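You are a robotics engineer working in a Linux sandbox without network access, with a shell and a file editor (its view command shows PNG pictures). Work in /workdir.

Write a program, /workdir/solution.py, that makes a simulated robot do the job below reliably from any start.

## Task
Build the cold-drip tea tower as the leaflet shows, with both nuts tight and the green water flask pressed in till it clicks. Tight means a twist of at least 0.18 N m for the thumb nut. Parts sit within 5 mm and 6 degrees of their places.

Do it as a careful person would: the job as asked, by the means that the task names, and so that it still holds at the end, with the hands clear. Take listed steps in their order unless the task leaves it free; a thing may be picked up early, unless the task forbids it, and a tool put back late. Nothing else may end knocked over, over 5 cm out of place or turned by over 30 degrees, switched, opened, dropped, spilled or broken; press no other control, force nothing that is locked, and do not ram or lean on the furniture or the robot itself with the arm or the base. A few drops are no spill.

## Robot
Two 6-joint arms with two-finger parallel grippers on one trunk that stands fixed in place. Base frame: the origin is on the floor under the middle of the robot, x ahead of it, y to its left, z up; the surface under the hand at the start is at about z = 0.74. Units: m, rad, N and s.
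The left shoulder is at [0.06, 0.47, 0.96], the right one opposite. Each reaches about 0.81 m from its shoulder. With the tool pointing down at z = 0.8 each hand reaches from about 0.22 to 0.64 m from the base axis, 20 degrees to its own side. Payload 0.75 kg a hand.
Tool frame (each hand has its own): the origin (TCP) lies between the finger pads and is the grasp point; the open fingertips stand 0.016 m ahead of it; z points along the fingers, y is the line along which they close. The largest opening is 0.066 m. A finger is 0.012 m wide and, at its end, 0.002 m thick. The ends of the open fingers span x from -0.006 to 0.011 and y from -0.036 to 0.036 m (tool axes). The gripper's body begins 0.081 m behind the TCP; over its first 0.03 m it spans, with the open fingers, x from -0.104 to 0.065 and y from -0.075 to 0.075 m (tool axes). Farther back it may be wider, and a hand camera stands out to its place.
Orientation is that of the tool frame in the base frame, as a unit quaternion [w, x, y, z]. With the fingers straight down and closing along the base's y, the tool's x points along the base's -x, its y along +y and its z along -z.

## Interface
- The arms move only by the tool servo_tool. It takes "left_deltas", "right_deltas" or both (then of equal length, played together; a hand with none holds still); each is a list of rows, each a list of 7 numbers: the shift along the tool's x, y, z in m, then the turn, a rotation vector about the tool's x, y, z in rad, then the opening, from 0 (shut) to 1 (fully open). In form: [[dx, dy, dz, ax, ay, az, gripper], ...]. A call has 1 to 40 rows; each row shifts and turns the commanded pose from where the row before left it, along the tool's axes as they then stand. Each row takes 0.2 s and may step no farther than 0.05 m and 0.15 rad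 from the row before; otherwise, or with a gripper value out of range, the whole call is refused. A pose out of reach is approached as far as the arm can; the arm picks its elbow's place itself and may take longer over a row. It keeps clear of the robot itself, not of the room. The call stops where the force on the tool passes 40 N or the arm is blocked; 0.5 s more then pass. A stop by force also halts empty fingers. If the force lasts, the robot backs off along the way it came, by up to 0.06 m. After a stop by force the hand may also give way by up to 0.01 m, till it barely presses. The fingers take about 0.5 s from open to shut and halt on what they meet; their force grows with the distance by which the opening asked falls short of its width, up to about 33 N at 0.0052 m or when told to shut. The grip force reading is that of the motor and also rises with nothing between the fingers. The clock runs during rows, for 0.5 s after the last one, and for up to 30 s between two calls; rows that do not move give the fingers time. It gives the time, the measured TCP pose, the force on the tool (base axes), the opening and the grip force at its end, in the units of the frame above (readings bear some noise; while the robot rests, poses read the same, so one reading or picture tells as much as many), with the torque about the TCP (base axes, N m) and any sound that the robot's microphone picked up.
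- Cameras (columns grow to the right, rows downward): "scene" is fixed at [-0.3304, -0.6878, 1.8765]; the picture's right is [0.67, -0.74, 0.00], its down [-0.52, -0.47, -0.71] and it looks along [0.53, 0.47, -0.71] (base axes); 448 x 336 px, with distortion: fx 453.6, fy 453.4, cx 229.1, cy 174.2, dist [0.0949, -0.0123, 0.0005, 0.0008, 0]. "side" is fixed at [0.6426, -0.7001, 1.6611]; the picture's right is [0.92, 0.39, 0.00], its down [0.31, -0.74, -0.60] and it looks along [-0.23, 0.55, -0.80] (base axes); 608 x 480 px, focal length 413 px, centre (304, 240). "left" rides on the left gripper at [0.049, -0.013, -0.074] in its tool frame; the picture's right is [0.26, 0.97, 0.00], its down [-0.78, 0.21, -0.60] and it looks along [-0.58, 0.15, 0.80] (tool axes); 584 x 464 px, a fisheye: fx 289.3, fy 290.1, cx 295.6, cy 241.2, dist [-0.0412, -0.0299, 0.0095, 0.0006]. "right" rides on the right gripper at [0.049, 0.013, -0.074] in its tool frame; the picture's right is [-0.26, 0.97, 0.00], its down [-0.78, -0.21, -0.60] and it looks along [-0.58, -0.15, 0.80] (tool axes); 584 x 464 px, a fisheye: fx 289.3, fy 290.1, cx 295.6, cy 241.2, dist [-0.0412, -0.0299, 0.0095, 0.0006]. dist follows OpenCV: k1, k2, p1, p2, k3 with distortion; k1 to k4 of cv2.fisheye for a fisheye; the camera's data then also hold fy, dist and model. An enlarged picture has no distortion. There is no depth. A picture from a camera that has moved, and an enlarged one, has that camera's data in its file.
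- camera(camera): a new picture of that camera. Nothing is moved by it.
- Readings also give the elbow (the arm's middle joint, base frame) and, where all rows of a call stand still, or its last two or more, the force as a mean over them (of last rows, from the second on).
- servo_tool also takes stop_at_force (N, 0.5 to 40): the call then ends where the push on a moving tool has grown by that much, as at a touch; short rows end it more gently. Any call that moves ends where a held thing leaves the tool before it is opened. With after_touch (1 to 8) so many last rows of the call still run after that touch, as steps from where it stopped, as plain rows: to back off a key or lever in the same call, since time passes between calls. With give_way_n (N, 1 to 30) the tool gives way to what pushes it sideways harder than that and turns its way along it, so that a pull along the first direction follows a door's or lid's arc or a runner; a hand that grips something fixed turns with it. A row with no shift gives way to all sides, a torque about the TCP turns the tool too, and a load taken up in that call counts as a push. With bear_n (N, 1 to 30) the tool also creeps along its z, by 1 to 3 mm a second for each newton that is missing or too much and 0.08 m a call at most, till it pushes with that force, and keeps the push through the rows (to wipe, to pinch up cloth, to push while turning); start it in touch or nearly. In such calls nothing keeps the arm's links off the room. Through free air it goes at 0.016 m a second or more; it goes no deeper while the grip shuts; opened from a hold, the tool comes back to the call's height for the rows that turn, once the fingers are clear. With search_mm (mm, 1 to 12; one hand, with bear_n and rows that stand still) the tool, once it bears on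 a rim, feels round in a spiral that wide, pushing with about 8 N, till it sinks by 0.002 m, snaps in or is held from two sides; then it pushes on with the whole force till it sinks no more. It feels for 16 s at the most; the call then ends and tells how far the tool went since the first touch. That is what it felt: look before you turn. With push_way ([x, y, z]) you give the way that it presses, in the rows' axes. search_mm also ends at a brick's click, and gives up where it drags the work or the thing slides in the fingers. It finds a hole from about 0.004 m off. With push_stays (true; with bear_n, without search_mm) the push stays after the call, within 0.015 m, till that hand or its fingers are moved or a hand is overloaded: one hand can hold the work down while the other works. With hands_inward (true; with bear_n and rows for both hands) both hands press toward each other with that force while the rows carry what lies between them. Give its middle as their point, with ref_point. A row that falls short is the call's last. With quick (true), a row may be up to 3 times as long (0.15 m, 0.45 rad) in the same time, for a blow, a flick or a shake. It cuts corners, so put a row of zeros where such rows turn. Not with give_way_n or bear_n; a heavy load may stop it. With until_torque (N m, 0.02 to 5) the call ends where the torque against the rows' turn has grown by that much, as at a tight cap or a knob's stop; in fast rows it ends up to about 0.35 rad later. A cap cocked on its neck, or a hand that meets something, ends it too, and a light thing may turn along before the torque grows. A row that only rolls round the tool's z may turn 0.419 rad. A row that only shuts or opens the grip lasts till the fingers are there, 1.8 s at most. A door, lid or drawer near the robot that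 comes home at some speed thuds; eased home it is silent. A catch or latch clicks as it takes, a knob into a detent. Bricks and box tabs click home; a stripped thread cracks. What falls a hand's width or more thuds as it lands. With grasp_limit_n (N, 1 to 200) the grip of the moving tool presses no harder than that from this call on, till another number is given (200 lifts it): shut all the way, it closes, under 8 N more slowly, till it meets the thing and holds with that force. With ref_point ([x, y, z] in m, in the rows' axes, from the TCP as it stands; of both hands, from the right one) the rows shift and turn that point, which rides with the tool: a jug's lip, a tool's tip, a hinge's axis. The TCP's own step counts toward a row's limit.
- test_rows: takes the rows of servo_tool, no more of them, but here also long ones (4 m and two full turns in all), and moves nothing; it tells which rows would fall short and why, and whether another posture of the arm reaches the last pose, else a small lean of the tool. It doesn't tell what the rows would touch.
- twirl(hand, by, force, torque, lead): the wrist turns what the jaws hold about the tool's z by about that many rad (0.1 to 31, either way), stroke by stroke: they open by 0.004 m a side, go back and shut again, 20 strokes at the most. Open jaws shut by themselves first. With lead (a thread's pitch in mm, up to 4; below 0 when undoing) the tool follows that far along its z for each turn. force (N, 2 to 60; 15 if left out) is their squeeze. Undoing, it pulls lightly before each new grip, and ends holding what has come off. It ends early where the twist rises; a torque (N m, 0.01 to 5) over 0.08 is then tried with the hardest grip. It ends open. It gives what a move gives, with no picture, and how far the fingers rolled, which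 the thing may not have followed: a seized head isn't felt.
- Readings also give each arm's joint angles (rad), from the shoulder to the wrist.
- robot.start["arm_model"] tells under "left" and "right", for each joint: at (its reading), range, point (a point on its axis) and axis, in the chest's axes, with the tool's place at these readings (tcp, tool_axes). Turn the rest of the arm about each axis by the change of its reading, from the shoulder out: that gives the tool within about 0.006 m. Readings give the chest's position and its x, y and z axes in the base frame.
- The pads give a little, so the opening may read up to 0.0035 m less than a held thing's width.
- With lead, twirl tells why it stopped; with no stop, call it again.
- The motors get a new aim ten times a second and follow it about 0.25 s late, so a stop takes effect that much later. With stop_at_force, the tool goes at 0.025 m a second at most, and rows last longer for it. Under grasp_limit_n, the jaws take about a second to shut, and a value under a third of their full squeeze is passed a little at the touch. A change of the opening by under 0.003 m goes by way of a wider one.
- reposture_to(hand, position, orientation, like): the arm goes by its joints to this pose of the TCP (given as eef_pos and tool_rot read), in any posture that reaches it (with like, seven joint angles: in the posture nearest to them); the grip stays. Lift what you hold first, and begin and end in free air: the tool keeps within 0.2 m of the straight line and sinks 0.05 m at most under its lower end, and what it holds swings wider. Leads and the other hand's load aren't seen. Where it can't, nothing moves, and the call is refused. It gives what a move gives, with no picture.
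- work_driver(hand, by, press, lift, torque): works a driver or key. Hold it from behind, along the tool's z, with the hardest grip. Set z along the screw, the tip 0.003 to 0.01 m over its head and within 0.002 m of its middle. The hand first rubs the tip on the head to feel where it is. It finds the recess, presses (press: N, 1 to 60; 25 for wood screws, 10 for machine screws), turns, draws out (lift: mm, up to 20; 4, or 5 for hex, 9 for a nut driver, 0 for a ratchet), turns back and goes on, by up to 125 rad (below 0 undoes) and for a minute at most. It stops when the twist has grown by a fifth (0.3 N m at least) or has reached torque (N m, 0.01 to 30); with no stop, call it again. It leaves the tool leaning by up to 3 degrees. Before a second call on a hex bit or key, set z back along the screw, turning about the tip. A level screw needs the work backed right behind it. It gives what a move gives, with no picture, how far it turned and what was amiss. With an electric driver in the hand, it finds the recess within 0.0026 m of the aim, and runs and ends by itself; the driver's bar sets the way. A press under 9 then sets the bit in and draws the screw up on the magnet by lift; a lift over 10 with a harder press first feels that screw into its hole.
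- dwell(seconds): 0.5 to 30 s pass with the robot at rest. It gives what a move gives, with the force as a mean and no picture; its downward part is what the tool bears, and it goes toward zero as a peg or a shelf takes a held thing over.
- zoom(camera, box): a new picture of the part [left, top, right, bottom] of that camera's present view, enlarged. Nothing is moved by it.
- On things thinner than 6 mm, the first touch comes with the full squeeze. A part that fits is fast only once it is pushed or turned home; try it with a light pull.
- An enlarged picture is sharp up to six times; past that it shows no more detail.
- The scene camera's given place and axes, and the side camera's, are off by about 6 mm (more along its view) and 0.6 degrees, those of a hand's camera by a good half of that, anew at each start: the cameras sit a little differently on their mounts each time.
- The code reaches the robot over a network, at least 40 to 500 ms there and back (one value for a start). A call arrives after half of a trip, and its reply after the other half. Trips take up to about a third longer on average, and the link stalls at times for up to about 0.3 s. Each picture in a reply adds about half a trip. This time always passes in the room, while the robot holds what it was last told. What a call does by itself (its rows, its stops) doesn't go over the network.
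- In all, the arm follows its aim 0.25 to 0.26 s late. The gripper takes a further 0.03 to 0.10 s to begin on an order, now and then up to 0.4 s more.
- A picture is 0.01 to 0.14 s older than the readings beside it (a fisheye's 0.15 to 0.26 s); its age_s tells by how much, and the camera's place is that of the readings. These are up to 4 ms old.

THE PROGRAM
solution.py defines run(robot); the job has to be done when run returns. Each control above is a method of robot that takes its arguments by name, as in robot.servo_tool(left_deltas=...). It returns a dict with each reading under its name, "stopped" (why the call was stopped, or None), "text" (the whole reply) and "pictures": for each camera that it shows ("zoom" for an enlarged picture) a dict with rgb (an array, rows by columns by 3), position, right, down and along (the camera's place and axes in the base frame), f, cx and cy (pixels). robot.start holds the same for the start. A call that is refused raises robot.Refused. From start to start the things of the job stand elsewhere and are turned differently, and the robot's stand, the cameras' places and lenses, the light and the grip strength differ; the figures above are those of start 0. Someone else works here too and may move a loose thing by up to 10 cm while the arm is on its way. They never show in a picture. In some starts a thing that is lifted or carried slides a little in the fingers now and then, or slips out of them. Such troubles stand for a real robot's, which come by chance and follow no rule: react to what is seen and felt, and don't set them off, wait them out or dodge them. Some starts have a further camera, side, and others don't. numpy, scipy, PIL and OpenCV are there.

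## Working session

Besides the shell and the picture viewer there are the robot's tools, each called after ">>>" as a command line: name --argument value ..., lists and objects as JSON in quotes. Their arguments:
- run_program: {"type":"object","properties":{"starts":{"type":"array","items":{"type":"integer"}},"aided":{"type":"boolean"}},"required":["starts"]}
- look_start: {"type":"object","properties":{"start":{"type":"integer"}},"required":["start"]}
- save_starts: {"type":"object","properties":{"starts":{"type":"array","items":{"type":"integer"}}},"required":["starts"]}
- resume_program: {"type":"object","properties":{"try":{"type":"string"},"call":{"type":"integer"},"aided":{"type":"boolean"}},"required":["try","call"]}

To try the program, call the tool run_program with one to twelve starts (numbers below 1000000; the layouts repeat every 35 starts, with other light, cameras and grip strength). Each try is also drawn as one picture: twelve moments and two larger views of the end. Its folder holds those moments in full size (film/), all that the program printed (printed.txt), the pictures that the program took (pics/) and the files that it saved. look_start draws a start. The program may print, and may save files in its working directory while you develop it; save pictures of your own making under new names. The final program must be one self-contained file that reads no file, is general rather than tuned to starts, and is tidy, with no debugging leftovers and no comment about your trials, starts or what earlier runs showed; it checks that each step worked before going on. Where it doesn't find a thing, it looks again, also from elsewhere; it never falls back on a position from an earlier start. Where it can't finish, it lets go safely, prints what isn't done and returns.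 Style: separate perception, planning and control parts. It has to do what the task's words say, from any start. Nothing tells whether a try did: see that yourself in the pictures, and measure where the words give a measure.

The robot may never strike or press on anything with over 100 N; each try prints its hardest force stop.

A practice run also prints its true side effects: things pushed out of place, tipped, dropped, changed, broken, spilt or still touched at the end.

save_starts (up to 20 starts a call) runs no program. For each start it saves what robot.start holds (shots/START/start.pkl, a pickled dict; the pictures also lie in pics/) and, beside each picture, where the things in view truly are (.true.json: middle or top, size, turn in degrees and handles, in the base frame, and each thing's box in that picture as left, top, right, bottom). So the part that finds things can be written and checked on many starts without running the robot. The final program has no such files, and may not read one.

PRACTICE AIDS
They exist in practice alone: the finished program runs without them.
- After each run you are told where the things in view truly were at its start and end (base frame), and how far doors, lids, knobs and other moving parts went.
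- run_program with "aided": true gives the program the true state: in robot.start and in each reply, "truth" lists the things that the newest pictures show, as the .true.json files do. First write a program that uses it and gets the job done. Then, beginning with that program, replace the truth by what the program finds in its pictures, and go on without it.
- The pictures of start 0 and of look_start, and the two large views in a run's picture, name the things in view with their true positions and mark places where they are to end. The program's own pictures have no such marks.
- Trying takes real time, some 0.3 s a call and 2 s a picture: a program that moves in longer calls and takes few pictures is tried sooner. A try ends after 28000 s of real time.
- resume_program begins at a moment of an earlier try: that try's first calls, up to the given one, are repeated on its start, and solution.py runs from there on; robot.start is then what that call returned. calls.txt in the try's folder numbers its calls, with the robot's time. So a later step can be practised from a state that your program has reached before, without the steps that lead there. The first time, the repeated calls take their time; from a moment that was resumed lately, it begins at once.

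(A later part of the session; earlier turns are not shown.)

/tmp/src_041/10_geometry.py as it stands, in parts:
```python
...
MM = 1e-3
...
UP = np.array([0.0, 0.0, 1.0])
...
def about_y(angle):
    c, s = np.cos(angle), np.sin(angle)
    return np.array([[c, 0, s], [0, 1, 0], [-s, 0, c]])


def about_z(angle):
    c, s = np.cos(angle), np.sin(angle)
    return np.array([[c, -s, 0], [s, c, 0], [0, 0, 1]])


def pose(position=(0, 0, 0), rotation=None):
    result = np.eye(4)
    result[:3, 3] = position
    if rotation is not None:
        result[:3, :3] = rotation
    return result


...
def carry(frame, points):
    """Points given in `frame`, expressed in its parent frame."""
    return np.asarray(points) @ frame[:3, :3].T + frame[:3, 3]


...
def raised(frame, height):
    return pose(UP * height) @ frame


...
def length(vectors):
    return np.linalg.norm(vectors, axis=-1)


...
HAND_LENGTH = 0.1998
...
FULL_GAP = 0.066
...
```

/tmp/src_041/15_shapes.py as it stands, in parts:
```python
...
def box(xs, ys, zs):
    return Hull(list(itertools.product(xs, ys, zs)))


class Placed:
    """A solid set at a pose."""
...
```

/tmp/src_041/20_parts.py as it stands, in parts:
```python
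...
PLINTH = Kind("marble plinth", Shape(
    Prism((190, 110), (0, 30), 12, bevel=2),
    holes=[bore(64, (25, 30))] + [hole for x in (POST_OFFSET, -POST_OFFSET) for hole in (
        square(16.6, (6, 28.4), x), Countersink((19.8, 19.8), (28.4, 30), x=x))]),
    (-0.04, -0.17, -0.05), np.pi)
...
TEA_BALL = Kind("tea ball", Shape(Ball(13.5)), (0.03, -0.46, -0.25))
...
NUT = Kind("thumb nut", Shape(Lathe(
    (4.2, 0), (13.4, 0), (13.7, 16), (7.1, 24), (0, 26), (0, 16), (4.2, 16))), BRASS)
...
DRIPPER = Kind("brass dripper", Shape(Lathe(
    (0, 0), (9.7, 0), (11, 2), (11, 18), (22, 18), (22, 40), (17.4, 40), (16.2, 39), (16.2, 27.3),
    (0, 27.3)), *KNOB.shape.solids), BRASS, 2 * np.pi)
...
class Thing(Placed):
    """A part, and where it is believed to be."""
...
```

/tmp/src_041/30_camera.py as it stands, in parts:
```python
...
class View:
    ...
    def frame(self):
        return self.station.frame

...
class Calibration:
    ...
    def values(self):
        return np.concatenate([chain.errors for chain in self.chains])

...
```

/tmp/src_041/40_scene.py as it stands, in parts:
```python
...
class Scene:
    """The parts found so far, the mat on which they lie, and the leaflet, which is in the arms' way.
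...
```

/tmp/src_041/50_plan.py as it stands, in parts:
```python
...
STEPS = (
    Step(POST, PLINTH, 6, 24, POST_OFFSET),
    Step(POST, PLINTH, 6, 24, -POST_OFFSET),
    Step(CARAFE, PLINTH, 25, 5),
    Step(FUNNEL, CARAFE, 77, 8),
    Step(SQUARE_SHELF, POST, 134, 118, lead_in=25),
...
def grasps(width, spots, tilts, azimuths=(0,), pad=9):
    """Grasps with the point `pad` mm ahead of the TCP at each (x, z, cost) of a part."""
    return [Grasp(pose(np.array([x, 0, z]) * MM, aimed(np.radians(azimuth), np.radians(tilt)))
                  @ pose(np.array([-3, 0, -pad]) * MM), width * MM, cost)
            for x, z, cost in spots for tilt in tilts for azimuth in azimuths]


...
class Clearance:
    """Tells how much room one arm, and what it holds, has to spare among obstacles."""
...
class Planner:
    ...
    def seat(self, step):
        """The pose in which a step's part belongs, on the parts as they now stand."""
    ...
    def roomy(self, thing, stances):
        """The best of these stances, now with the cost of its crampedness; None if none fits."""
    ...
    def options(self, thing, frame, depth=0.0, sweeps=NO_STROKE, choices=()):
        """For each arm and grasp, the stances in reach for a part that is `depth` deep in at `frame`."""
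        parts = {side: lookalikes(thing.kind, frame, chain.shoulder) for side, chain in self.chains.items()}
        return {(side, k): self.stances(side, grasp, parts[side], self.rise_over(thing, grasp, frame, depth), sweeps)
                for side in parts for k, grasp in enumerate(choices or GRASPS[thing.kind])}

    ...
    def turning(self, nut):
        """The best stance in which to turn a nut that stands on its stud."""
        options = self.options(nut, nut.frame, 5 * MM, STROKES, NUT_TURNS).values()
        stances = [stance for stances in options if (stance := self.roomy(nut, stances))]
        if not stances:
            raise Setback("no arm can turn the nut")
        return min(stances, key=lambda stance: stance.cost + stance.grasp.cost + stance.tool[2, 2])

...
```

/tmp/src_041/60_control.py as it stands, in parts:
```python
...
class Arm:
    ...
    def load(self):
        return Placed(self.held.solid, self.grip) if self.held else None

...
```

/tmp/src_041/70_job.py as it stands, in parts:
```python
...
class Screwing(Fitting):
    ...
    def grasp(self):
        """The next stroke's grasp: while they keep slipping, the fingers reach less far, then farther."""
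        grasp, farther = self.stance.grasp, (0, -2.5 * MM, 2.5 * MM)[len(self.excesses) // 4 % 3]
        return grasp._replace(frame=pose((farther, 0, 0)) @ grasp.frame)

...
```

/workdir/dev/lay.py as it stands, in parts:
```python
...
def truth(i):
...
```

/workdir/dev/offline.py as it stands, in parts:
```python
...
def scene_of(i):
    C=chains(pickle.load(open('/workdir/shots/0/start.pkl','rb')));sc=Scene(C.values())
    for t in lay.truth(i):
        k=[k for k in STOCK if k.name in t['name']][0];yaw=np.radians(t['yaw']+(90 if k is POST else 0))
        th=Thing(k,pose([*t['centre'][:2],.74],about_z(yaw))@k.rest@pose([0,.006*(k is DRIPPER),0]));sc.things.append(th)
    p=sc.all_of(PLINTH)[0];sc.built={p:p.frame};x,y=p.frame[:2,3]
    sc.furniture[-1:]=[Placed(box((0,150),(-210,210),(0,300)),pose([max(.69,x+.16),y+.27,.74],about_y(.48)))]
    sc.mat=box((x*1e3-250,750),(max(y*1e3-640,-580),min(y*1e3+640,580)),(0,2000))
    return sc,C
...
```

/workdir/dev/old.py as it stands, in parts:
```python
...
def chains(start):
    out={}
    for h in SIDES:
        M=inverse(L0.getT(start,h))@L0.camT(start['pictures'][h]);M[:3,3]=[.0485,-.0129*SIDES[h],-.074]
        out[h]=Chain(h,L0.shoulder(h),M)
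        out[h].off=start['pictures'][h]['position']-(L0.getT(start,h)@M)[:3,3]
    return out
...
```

```bash
cd /workdir; sed -n 112,129p src/10_geometry.py; cat dev/lay.py | head -20; cat > /tmp/r1.py <<'EOF'
from offline import *
C=chains(pickle.load(open('/workdir/shots/0/start.pkl','rb')))
def tilt(g): return round(float(np.degrees(np.arctan2(g.frame[0,2],-g.frame[2,2]))))
for x,y in [(.53,0),(.58,0),(.58,-.05),(.58,.05),(.58,-.1),(.63,0),(.63,-.05)]:
    sc=Scene(C.values());p=Thing(PLINTH,pose([x,y,.74],about_z(-np.pi/2)));sc.things=[p];sc.built={p:p.frame}
    sc.furniture[-1:]=[Placed(box((0,150),(-210,210),(0,300)),pose([max(.69,x+.16),y+.27,.74],about_y(.48)))]
    P=Planner(sc,C);print('==',x,y)
    for st in STEPS:
        th=Thing(st.kind,P.seat(st));sc.things.append(th)
        o=P.options(th,th.frame,(st.depth+st.lead_in)*MM)
        s=''
        for side in C:
            r=[P.roomy(th,v) for k,v in o.items() if v and k[0]==side];n=len(r);r=sorted(filter(None,r),key=lambda s:s.cost+s.grasp.cost)
            s+=f' {side[0]} {n}/{len(r)} '+(f'c{r[0].cost:.1f} t{sorted(set(tilt(a.grasp) for a in r)) if st.kind is not DRIPPER else ""}' if r else '')
        sc.built[th]=th.frame
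        if st.kind is TEA_BALL: th.frame=raised(th.frame,-.049)
        if st.kind is NUT:
            try: t=P.turning(th); s+=f' turn {t.side[0]} c{t.cost:.1f} t{tilt(t.grasp)} sw{np.degrees(t.sweep):.0f}'
            except Setback: s+=' NOTURN'
            th.frame=raised(th.frame,-.0075)
        print(st.kind.name[:8],s.replace(', ',','))
EOF
time ./p /tmp/r1.py
```

```text
def heading(vector):
    return np.arctan2(vector[..., 1], vector[..., 0])


# ======================================================================================
# Geometry: the arms
# ======================================================================================

SIDES = {"left": 1, "right": -1}
UPPER_ARM = np.array([0.05955, 0.0, 0.3])
FOREARM = 0.3
HAND_LENGTH = 0.1998
JOINT_LOW = np.array([-3.054, -1.815, 0.035, -3.054, -1.833, -3.054])
JOINT_HIGH = np.array([3.054, 1.222, 3.107, 3.054, 2.199, 3.054])
JOINT_MARGIN = np.array([0.05, 0.012, 0.05, 0.05, 0.05, 0.05])
FULL_GAP = 0.066


import glob,json,pickle,numpy as np,cv2
def truth(i):
    seen={}
    for f in glob.glob(f'/workdir/shots/{i}/pics/*.true.json'):
        for t in json.load(open(f))['things']: seen[(t['name'],tuple(t['centre']))]=t
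    T=list(seen.values())
    if not any('plinth' in t['name'] for t in T):
        d=[t for t in T if 'dish' in t['name']][0];T.append(dict(name='marble plinth',centre=list(np.array(d['centre'])+[.17,.075,.009]),yaw=-90,size=[.19,.11,.03]))
    if not any('dish' in t['name'] for t in T):
        d=[t for t in T if 'plinth' in t['name']][0];T.append(dict(name='tiny dish',centre=list(np.array(d['centre'])-[.17,.075,.009]),yaw=-90,size=[.056,.053,.012]))
    return T
if __name__=='__main__':
  S=300
  W=np.full((4*260,5*400,3),255,np.uint8)
  for i in range(20):
    T=truth(i)
    ox,oy=(i%5)*400+200,(i//5)*260+265
    P=lambda x,y:(int(ox-y*S),int(oy-x*S))
    print(i,[(t['name'][:6],t['centre'][:2],t['yaw']) for t in T if t['name'] in('tiny dish','marble plinth','tower post','square-holed shelf','round-holed shelf')])
    sub=W
== 0.53 0
post  l 10/8 c1.2 t[-70,-60,60,70,80] r 56/44 c0.2 t[-80,-70,-60,-50,-40,-30,-20,-10,20,30,40,50,60,70,80,90,100]
post  l 56/44 c0.2 t[-80,-70,-60,-50,-40,-30,-20,-10,20,30,40,50,60,70,80,90,100] r 10/0 
glass ca  l 14/11 c0.6 t[-80,-70,-60,-50,-40,40,50,60,70,80,90] r 14/11 c0.6 t[-80,-70,-60,-50,-40,40,50,60,70,80,90]
china fu  l 20/17 c0.6 t[-80,-70,-60,-53,-50,-40,40,44,47,50,53,60,70,80,90] r 20/17 c0.6 t[-80,-70,-60,-53,-50,-40,40,44,47,50,53,60,70,80,90]
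square-h  l 11/10 c0.4 t[40,45,50,55] r 11/10 c0.4 t[40,45,50,55]
leaf cha  l 28/20 c0.4 t[-90,-80,-70,-60,-50,50,60,70,80,90] r 28/20 c0.4 t[-90,-80,-70,-60,-50,50,60,70,80,90]
sieve  l 12/10 c0.6 t[-90,-80,-70,-60,-50,50,60,70,80,90] r 12/10 c0.6 t[-90,-80,-70,-60,-50,50,60,70,80,90]
tea ball  l 10/10 c0.7 t[-53,-50,-40,40,44,47,50,53] r 10/10 c0.7 t[-53,-50,-40,40,44,47,50,53]
drip spr  l 18/18 c0.6 t[-90,-80,-70,-60,-53,-50,-40,40,44,47,50,53,60,70,80,90] r 18/18 c0.6 t[-90,-80,-70,-60,-53,-50,-40,40,44,47,50,53,60,70,80,90]
round-ho  l 5/5 c0.6 t[40,50] r 5/5 c0.6 t[40,50]
thumb nu  l 12/11 c0.5 t[-80,-70,-60,-53,53,60,70,80,90] r 26/26 c0.2 t[-90,-80,-70,-60,-53,-50,-40,-30,30,40,44,47,50,53,60,70,80,90] turn r c1.0 t48 sw90
thumb nu  l 26/26 c0.2 t[-90,-80,-70,-60,-53,-50,-40,-30,30,40,44,47,50,53,60,70,80,90] r 12/11 c0.5 t[-80,-70,-60,-53,53,60,70,80,90] turn l c1.0 t48 sw90
brass dr  l 39/20 c0.7 t r 39/20 c0.7 t
green wa  l 20/20 c0.3 t[-90,-80,-70,-60,-50,50,60,70,80,90] r 20/20 c0.3 t[-90,-80,-70,-60,-50,50,60,70,80,90]
walnut l  l 5/5 c0.3 t[-53,53,55,60,65] r 5/5 c0.3 t[-53,53,55,60,65]
== 0.58 0
post  l 0/0  r 45/37 c0.4 t[-80,-70,-60,-50,-40,-30,30,40,50,60,70,80,90,100]
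post  l 45/37 c0.4 t[-80,-70,-60,-50,-40,-30,30,40,50,60,70,80,90,100] r 0/0 
glass ca  l 12/8 c1.0 t[-80,-70,-60,-50,60,70,80,90] r 12/8 c1.0 t[-80,-70,-60,-50,60,70,80,90]
china fu  l 18/13 c1.0 t[-80,-70,-60,-53,-50,47,50,53,60,70,80,90] r 18/13 c1.0 t[-80,-70,-60,-53,-50,47,50,53,60,70,80,90]
square-h  l 0/0  r 0/0 
leaf cha  l 24/17 c0.6 t[-90,-80,-70,-60,-50,60,70,80,90] r 24/17 c0.6 t[-90,-80,-70,-60,-50,60,70,80,90]
sieve  l 10/8 c0.7 t[-90,-80,-70,-60,60,70,80,90] r 10/8 c0.7 t[-90,-80,-70,-60,60,70,80,90]
tea ball  l 8/8 c0.8 t[-53,-50,44,47,50,53] r 8/8 c0.8 t[-53,-50,44,47,50,53]
drip spr  l 16/14 c0.7 t[-90,-80,-70,-60,-53,-50,50,53,60,70,80,90] r 16/14 c0.7 t[-90,-80,-70,-60,-53,-50,50,53,60,70,80,90]
round-ho  l 0/0  r 0/0 
thumb nu  l 6/5 c0.9 t[-80,-70,70,80,90] r 24/24 c0.3 t[-90,-80,-70,-60,-53,-50,-40,40,44,47,50,53,60,70,80,90] turn r c1.4 t57 sw90
thumb nu  l 24/24 c0.3 t[-90,-80,-70,-60,-53,-50,-40,40,44,47,50,53,60,70,80,90] r 6/5 c0.9 t[-80,-70,70,80,90] turn l c1.4 t57 sw90
brass dr  l 31/12 c0.8 t r 31/12 c0.8 t
green wa  l 16/16 c0.5 t[-90,-80,-70,-60,60,70,80,90] r 16/16 c0.5 t[-90,-80,-70,-60,60,70,80,90]
walnut l  l 1/1 c0.6 t[65] r 1/1 c0.6 t[65]
== 0.58 -0.05
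post  l 0/0  r 56/43 c0.2 t[-80,-70,-60,-50,-40,-30,-20,20,30,40,50,60,70,80,90,100]
post  l 28/25 c0.6 t[-80,-70,-60,-50,-40,40,50,60,70,80,90] r 4/4 c1.4 t[-70,-60,60,70]
glass ca  l 10/4 c1.9 t[-80,-70,-60,80] r 14/9 c0.8 t[-80,-70,-60,-50,50,60,70,80,90]
china fu  l 16/9 c1.7 t[-80,-70,-60,-53,-50,53,60,70,80] r 20/15 c0.7 t[-80,-70,-60,-53,-50,44,47,50,53,60,70,80,90]
square-h  l 0/0  r 4/4 c0.6 t[50,55]
leaf cha  l 19/15 c0.9 t[-90,-80,-70,-60,60,70,80,90] r 26/20 c0.5 t[-90,-80,-70,-60,-50,50,60,70,80,90]
sieve  l 8/6 c0.9 t[-90,-80,-70,70,80,90] r 12/11 c0.6 t[-90,-80,-70,-60,-50,-40,50,60,70,80,90]
tea ball  l 2/1 c1.8 t[-53] r 10/10 c0.7 t[-53,-50,-40,40,44,47,50,53]
drip spr  l 11/6 c0.9 t[-90,-80,-70,70,80,90] r 18/18 c0.5 t[-90,-80,-70,-60,-53,-50,-40,40,44,47,50,53,60,70,80,90]
round-ho  l 0/0  r 1/1 c1.1 t[50]
thumb nu  l 2/0  r 26/26 c0.2 t[-90,-80,-70,-60,-53,-50,-40,-30,30,40,44,47,50,53,60,70,80,90] turn r c1.1 t51 sw90
thumb nu  l 22/22 c0.5 t[-90,-80,-70,-60,-53,-50,44,47,50,53,60,70,80,90] r 12/12 c0.5 t[-90,-80,-70,-60,-53,53,60,70,80,90] turn l c2.2 t60 sw60
brass dr  l 14/2 c1.2 t r 46/23 c0.7 t
green wa  l 12/12 c0.8 t[-90,-80,-70,70,80,90] r 20/20 c0.3 t[-90,-80,-70,-60,-50,50,60,70,80,90]
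walnut l  l 0/0  r 5/5 c0.4 t[-53,53,55,60,65]
== 0.58 0.05
post  l 4/4 c1.4 t[-70,-60,60,70] r 28/25 c0.6 t[-80,-70,-60,-50,-40,40,50,60,70,80,90]
post  l 56/43 c0.2 t[-80,-70,-60,-50,-40,-30,-20,20,30,40,50,60,70,80,90,100] r 0/0 
glass ca  l 14/9 c0.8 t[-80,-70,-60,-50,50,60,70,80,90] r 10/4 c1.9 t[-80,-70,-60,80]
china fu  l 20/15 c0.7 t[-80,-70,-60,-53,-50,44,47,50,53,60,70,80,90] r 16/9 c1.7 t[-80,-70,-60,-53,-50,53,60,70,80]
square-h  l 4/4 c0.6 t[50,55] r 0/0 
leaf cha  l 26/20 c0.5 t[-90,-80,-70,-60,-50,50,60,70,80,90] r 19/15 c0.9 t[-90,-80,-70,-60,60,70,80,90]
sieve  l 12/11 c0.6 t[-90,-80,-70,-60,-50,-40,50,60,70,80,90] r 8/6 c0.9 t[-90,-80,-70,70,80,90]
tea ball  l 10/10 c0.7 t[-53,-50,-40,40,44,47,50,53] r 2/1 c1.8 t[-53]
drip spr  l 18/18 c0.5 t[-90,-80,-70,-60,-53,-50,-40,40,44,47,50,53,60,70,80,90] r 11/6 c0.9 t[-90,-80,-70,70,80,90]
round-ho  l 1/1 c1.1 t[50] r 0/0 
thumb nu  l 12/12 c0.5 t[-90,-80,-70,-60,-53,53,60,70,80,90] r 22/22 c0.5 t[-90,-80,-70,-60,-53,-50,44,47,50,53,60,70,80,90] turn r c2.2 t60 sw60
thumb nu  l 26/26 c0.2 t[-90,-80,-70,-60,-53,-50,-40,-30,30,40,44,47,50,53,60,70,80,90] r 2/0  turn l c1.1 t51 sw90
brass dr  l 46/23 c0.7 t r 14/2 c1.2 t
green wa  l 20/20 c0.3 t[-90,-80,-70,-60,-50,50,60,70,80,90] r 12/12 c0.8 t[-90,-80,-70,70,80,90]
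walnut l  l 5/5 c0.4 t[-53,53,55,60,65] r 0/0 
== 0.58 -0.1
post  l 0/0  r 64/49 c0.2 t[-80,-70,-60,-50,-40,-30,-20,-10,10,20,30,40,50,60,70,80,90,100]
post  l 0/0  r 34/29 c0.5 t[-80,-70,-60,-50,-40,40,50,60,70,80,90]
glass ca  l 4/0  r 16/10 c0.6 t[-80,-70,-60,-50,40,50,60,70,80,90]
china fu  l 5/0  r 22/16 c0.6 t[-80,-70,-60,-53,-50,40,44,47,50,53,60,70,80,90]
square-h  l 0/0  r 10/9 c0.4 t[45,50,55]
leaf cha  l 12/0  r 28/25 c0.4 t[-90,-80,-70,-60,-50,-40,-30,30,40,50,60,70,80,90]
sieve  l 5/0  r 14/12 c0.5 t[-90,-80,-70,-60,-50,-40,40,50,60,70,80,90]
tea ball  l 0/0  r 12/12 c0.6 t[-53,-50,-40,-30,30,40,44,47,50,53]
drip spr  l 6/2 c2.4 t[-90,90] r 20/20 c0.5 t[-90,-80,-70,-60,-53,-50,-40,-30,30,40,44,47,50,53,60,70,80,90]
round-ho  l 0/0  r 3/3 c0.8 t[50]
thumb nu  l 0/0  r 26/26 c0.2 t[-90,-80,-70,-60,-53,-50,-40,-30,30,40,44,47,50,53,60,70,80,90] turn r c0.8 t54 sw120
thumb nu  l 10/10 c0.6 t[-90,-80,-70,-60,53,60,70,80,90] r 22/22 c0.4 t[-90,-80,-70,-60,-53,-50,44,47,50,53,60,70,80,90] turn r c2.1 t57 sw60
brass dr  l 4/0  r 63/35 c0.7 t
green wa  l 4/4 c1.6 t[-90,90] r 20/20 c0.2 t[-90,-80,-70,-60,-50,50,60,70,80,90]
walnut l  l 0/0  r 10/10 c0.3 t[-53,-50,47,50,53,55,60,65]
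== 0.63 0
post  l 0/0  r 32/28 c0.6 t[-80,-70,-60,-50,-40,40,50,60,70,80,90]
post  l 32/28 c0.6 t[-80,-70,-60,-50,-40,40,50,60,70,80,90] r 0/0 
glass ca  l 10/6 c1.6 t[-80,-70,-60,60,70,80] r 10/6 c1.6 t[-80,-70,-60,60,70,80]
china fu  l 16/7 c1.5 t[-80,-70,-60,-53,60,70,80] r 16/7 c1.5 t[-80,-70,-60,-53,60,70,80]
square-h  l 0/0  r 0/0 
leaf cha  l 17/13 c0.8 t[-90,-80,-70,-60,70,80,90] r 17/13 c0.8 t[-90,-80,-70,-60,70,80,90]
sieve  l 8/6 c0.9 t[-90,-80,-70,70,80,90] r 8/6 c0.9 t[-90,-80,-70,70,80,90]
tea ball  l 2/1 c1.9 t[-53] r 2/1 c1.9 t[-53]
drip spr  l 10/6 c0.9 t[-90,-80,-70,70,80,90] r 10/6 c0.9 t[-90,-80,-70,70,80,90]
round-ho  l 0/0  r 0/0 
thumb nu  l 2/0  r 20/20 c0.5 t[-90,-80,-70,-60,-53,-50,47,50,53,60,70,80,90] turn r c2.3 t60 sw60
thumb nu  l 20/20 c0.5 t[-90,-80,-70,-60,-53,-50,47,50,53,60,70,80,90] r 2/0  turn l c2.3 t60 sw60
brass dr  l 19/3 c1.2 t r 19/3 c1.2 t
green wa  l 10/10 c0.9 t[-90,-80,70,80,90] r 10/10 c0.9 t[-90,-80,70,80,90]
walnut l  l 0/0  r 0/0 
== 0.63 -0.05
post  l 0/0  r 46/37 c0.4 t[-80,-70,-60,-50,-40,-30,30,40,50,60,70,80,90,100]
post  l 4/4 c1.5 t[-70,-60,60,70] r 0/0 
glass ca  l 4/0  r 12/9 c0.9 t[-80,-70,-60,-50,50,60,70,80,90]
china fu  l 5/0  r 18/15 c0.8 t[-80,-70,-60,-53,-50,44,47,50,53,60,70,80,90]
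square-h  l 0/0  r 0/0 
leaf cha  l 12/0  r 20/20 c0.6 t[-90,-80,-70,-60,-50,50,60,70,80,90]
sieve  l 5/0  r 10/8 c0.7 t[-90,-80,-70,-60,60,70,80,90]
tea ball  l 0/0  r 8/7 c0.9 t[-53,-50,47,50,53]
drip spr  l 6/2 c2.4 t[-90,90] r 16/16 c0.7 t[-90,-80,-70,-60,-53,-50,44,47,50,53,60,70,80,90]
round-ho  l 0/0  r 0/0 
thumb nu  l 0/0  r 23/23 c0.3 t[-90,-80,-70,-60,-53,-50,-40,44,47,50,53,60,70,80,90] turn r c1.7 t60 sw90
thumb nu  l 8/8 c0.6 t[-90,-80,-70,-60,60,70,80,90] r 6/5 c0.9 t[-80,-70,70,80,90] turn l c2.7 t69 sw60
brass dr  l 4/0  r 26/8 c0.9 t
green wa  l 4/4 c1.6 t[-90,90] r 15/15 c0.5 t[-90,-80,-70,-60,60,70,80,90]
walnut l  l 0/0  r 1/1 c0.7 t[65]
real	0m36.488s
user	0m36.259s
sys	0m0.120s
```

```bash
cd /workdir; sed -n 1,62p src/20_parts.py; cat > /tmp/r2.py <<'EOF'
from offline import *
C=chains(pickle.load(open('/workdir/shots/0/start.pkl','rb')))
ch=C['right']
cl=Clearance(ch,FULL_GAP,[Placed(box((0,1),(0,1),(0,1)),pose())])
for z,pad in [(10,11),(9,14),(11,14)]:
  for t in (-60,-55,-50,50,55,58,60,62,65,68,70,75,90):
    g=grasps(56,[(-78,z,0)],(t,),pad=pad)[0]
    pts=carry(g.frame,cl.hand);body=cl.hand[:,2]<-.03
    k=np.argmin(np.where(body,pts[:,2]-cl.margins,9))
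    s=f'z{z} pad{pad} t{t} tip {pts[~body,2].min()*1e3:.1f} body {pts[body,2].min()*1e3:.1f} less margin {(pts[k,2]-cl.margins[k])*1e3:.1f} at {(cl.hand[k]*1e3).round()} span'
    for x,zz in [(.58,1.048),(.58,1.035),(.58,.88),(.63,1.035)]:
        T=pose([x,0,zz],about_z(np.pi/2))@g.frame
        s+=f' {length(carry(T,-UP*HAND_LENGTH)-ch.shoulder)*1e3:.0f}'
    print(s)
EOF
./q /tmp/r2.py; for i in $(seq 0 19) 27 30; do ./q -c "
import lay
print($i,[(t['centre'][:2]) for t in lay.truth($i) if 'plinth' in t['name']],end=' ')"; done 2>&1 | sed 's/np.float64//g'
```

```text
# ======================================================================================
# Geometry: the robot's body
# ======================================================================================

FINGER = Hull([(x, y, z) for x, z, ys in (
    (-3, 16, (0, 2)), (9, 16, (0, 2)), (-21, -38, (5, 23)), (20, -38, (5, 23)),
    (-27, -58, (7, 27)), (23, -58, (7, 27)), (-21, -80, (8, 27)), (21, -80, (8, 27))) for y in ys])
PAD = np.array([3, 0, 9]) * MM
FINGER_PIECES = (FINGER, box((15, 30), (6, 27), (-64, -44)))
HAND_PIECES = (
    box((-20, 20), (-76, 76), (-110, -80)),
    box((-34, 34), (-34, 34), (-225, -85)),
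    Hull([(x, y, z) for x, z in ((-35, -110), (-88, -94), (-103, -100), (-113, -122), (-72, -144),
                                 (-35, -137)) for y in (-24, 24)]))
CAMERA_PIECE = Hull([(x, y, z) for x, z in ((30, -86), (58, -76), (66, -87), (53, -99), (30, -94))
                     for y in (-12, 12)])
THROAT = box((-20, 20), (-30, 30), (-80, -55))  # between the fingers' roots
ARM_PIECE = box((-30, 30), (-34, 34), (-30, 300))
SHOULDER = Hull([about_z(k * np.pi / 5) @ (105, 0, z) for k in range(10) for z in (-150, 60)])
PLATFORM = box((-400, 205), (-700, 700), (600, 835))


def finger_frames(gap):
    """The frames of the two fingers in the tool frame; one is the other's mirror image."""
    return [pose((0, side * gap / 2, 0), np.diag([1, side, 1])) for side in (1, -1)]


def hand_pieces(side, gap):
    """The hand's solids in the tool frame: the fingers first."""
    return ([Placed(piece, frame) for piece in FINGER_PIECES for frame in finger_frames(gap)]
            + [Placed(piece, pose()) for piece in HAND_PIECES]
            + [Placed(CAMERA_PIECE, pose((0, -14 * MM * SIDES[side], 0)))])


def arm_pieces(chain, q, gap):
    """The solids of a hand, its forearm and its upper arm in the base frame."""
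    tool = chain.tool(q)
    return ([Placed(piece.solid, tool @ piece.frame) for piece in hand_pieces(chain.side, gap)]
            + [Placed(ARM_PIECE, frame) for frame in chain.limbs(q)])


# ======================================================================================
# Geometry: the parts
# ======================================================================================

POST_OFFSET = 68
WOOD = (0.33, -0.3, -0.3)
BRASS = (0.22, -0.65, -0.25)


def resting(shape, axes):
    """The pose in which a shape, so turned, touches the floor with its middle about over the origin."""
    return pose((-(axes @ shape.middle)[0], 0, -(shape.skin @ axes[2]).min()), axes)


class Kind:
    """What is known of a kind of part beforehand.

    `tint` is its colour against the mat's, as the logarithms of red/green, blue/green and
    brightness. `period` is the least turn that leaves it the same: 0 if it is round.
    `rest` is how it is laid out on the table.
0 [[(0.48), (-0.05)]] 1 [[(0.53), (0.049999999999999996)]] 2 [[(0.53), (-0.09999999999999999)]] 3 [[(0.53), (-0.09999999999999999)]] 4 [[(0.58), (-0.09999999999999999)]] 5 [[(0.48), (-0.09999999999999999)]] 6 [[(0.58), (-0.15000000000000002)]] 7 [[(0.53), (-0.15000000000000002)]] 8 [[(0.53), (0.0)]] 9 [[(0.48), (0.049999999999999996)]] 10 [[(0.53), (0.0)]] 11 [[(0.48), (-0.05)]] 12 [[(0.48), (-0.05)]] 13 [[(0.48), (-0.05)]] 14 [[(0.58), (0.049999999999999996)]] 15 [[(0.53), (-0.09999999999999999)]] 16 [[0.48, -0.05]] 17 [[(0.53), (0.0)]] 18 [[(0.48), (0.0)]] 19 [[(0.53), (-0.09999999999999999)]] 27 [[(0.58), (0.0)]] 30 [[(0.58), (-0.05)]] Traceback (most recent call last):
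  File "/tmp/r2.py", line 9, in <module>
    k=np.argmin(np.where(body,pts[:,2]-cl.margins,9))
                              ~~~~~~~~^~~~~~~~~~~
ValueError: operands could not be broadcast together with shapes (1406,) (1594,) 
```

```bash
cd /workdir; sed -i 's/pts\[:,2\]-cl.margins,/pts[:,2]-cl.margins[:len(pts)],/' /tmp/r2.py; ./q /tmp/r2.py; ls runs | grep -E "start(4|14|49|39|74|119|179|6|41|76)$" | tr '\n' ' '
```

```text
z10 pad11 t-60 tip 2.3 body -26.3 less margin -31.8 at [-103.  -24. -100.] span 802 798 777 832
z10 pad11 t-55 tip 2.2 body -13.2 less margin -18.7 at [-103.  -24. -100.] span 799 795 770 829
z10 pad11 t-50 tip 2.2 body 0.1 less margin -5.4 at [-103.  -24. -100.] span 795 792 763 825
z10 pad11 t50 tip 2.2 body 23.8 less margin 20.0 at [ 58.   2. -76.] span 616 612 574 655
z10 pad11 t55 tip 2.2 body 14.6 less margin 10.1 at [ 66.   2. -87.] span 607 602 568 646
z10 pad11 t58 tip 2.3 body 8.5 less margin 4.0 at [ 66.   2. -87.] span 601 597 564 641
z10 pad11 t60 tip 2.3 body 4.4 less margin -0.1 at [ 66.   2. -87.] span 598 593 562 638
z10 pad11 t62 tip 2.4 body 0.4 less margin -4.1 at [ 66.   2. -87.] span 594 590 561 635
z10 pad11 t65 tip 2.4 body -5.7 less margin -10.2 at [ 66.   2. -87.] span 589 585 558 630
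z10 pad11 t68 tip 2.6 body -11.7 less margin -16.2 at [ 66.   2. -87.] span 585 581 556 626
z10 pad11 t70 tip 2.7 body -15.7 less margin -20.2 at [ 66.   2. -87.] span 582 578 555 623
z10 pad11 t75 tip 2.9 body -25.5 less margin -30.0 at [ 66.   2. -87.] span 575 571 553 617
z10 pad11 t90 tip -4.9 body -53.0 less margin -57.5 at [ 66.   2. -87.] span 560 558 555 605
z9 pad14 t-60 tip 2.8 body -25.8 less margin -31.3 at [-103.  -24. -100.] span 804 800 779 834
z9 pad14 t-55 tip 2.9 body -12.4 less margin -17.9 at [-103.  -24. -100.] span 801 797 772 831
z9 pad14 t-50 tip 3.1 body 1.1 less margin -4.4 at [-103.  -24. -100.] span 797 793 765 827
z9 pad14 t50 tip 3.1 body 24.7 less margin 20.9 at [ 58.   2. -76.] span 616 611 573 654
z9 pad14 t55 tip 2.9 body 15.3 less margin 10.8 at [ 66.   2. -87.] span 606 602 567 645
z9 pad14 t58 tip 2.9 body 9.1 less margin 4.6 at [ 66.   2. -87.] span 601 596 563 640
z9 pad14 t60 tip 2.8 body 4.9 less margin 0.4 at [ 66.   2. -87.] span 597 593 562 637
z9 pad14 t62 tip 2.8 body 0.8 less margin -3.7 at [ 66.   2. -87.] span 594 589 560 634
z9 pad14 t65 tip 2.7 body -5.4 less margin -9.9 at [ 66.   2. -87.] span 588 584 557 629
z9 pad14 t68 tip 2.7 body -11.6 less margin -16.1 at [ 66.   2. -87.] span 584 580 555 625
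z9 pad14 t70 tip 2.7 body -15.7 less margin -20.2 at [ 66.   2. -87.] span 581 577 554 622
z9 pad14 t75 tip 2.7 body -25.7 less margin -30.2 at [ 66.   2. -87.] span 574 570 553 616
z9 pad14 t90 tip -5.9 body -54.0 less margin -58.5 at [ 66.   2. -87.] span 559 557 554 604
z11 pad14 t-60 tip 4.8 body -23.8 less margin -29.3 at [-103.  -24. -100.] span 804 801 779 834
z11 pad14 t-55 tip 4.9 body -10.4 less margin -15.9 at [-103.  -24. -100.] span 801 798 772 831
z11 pad14 t-50 tip 5.1 body 3.1 less margin -2.4 at [-103.  -24. -100.] span 798 794 765 828
z11 pad14 t50 tip 5.1 body 26.7 less margin 22.9 at [ 58.   2. -76.] span 617 612 573 655
z11 pad14 t55 tip 4.9 body 17.3 less margin 12.8 at [ 66.   2. -87.] span 607 602 567 646
z11 pad14 t58 tip 4.9 body 11.1 less margin 6.6 at [ 66.   2. -87.] span 601 597 564 641
z11 pad14 t60 tip 4.8 body 6.9 less margin 2.4 at [ 66.   2. -87.] span 598 593 562 638
z11 pad14 t62 tip 4.8 body 2.8 less margin -1.7 at [ 66.   2. -87.] span 594 590 560 634
z11 pad14 t65 tip 4.7 body -3.4 less margin -7.9 at [ 66.   2. -87.] span 589 585 557 630
z11 pad14 t68 tip 4.7 body -9.6 less margin -14.1 at [ 66.   2. -87.] span 584 580 555 626
z11 pad14 t70 tip 4.7 body -13.7 less margin -18.2 at [ 66.   2. -87.] span 581 578 554 623
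z11 pad14 t75 tip 4.7 body -23.7 less margin -28.2 at [ 66.   2. -87.] span 574 571 552 617
z11 pad14 t90 tip -3.9 body -52.0 less margin -56.5 at [ 66.   2. -87.] span 559 557 554 604
004_start6 007_start6 008_start6 009_start6 024_start14 024_start6 025_start14 025_start6 026_start39 026_start41 026_start49 027_start49 028_start74 028_start76 029_start119 029_start76 030_start4 032_start119 032_start179 035_start119 035_start179 
```

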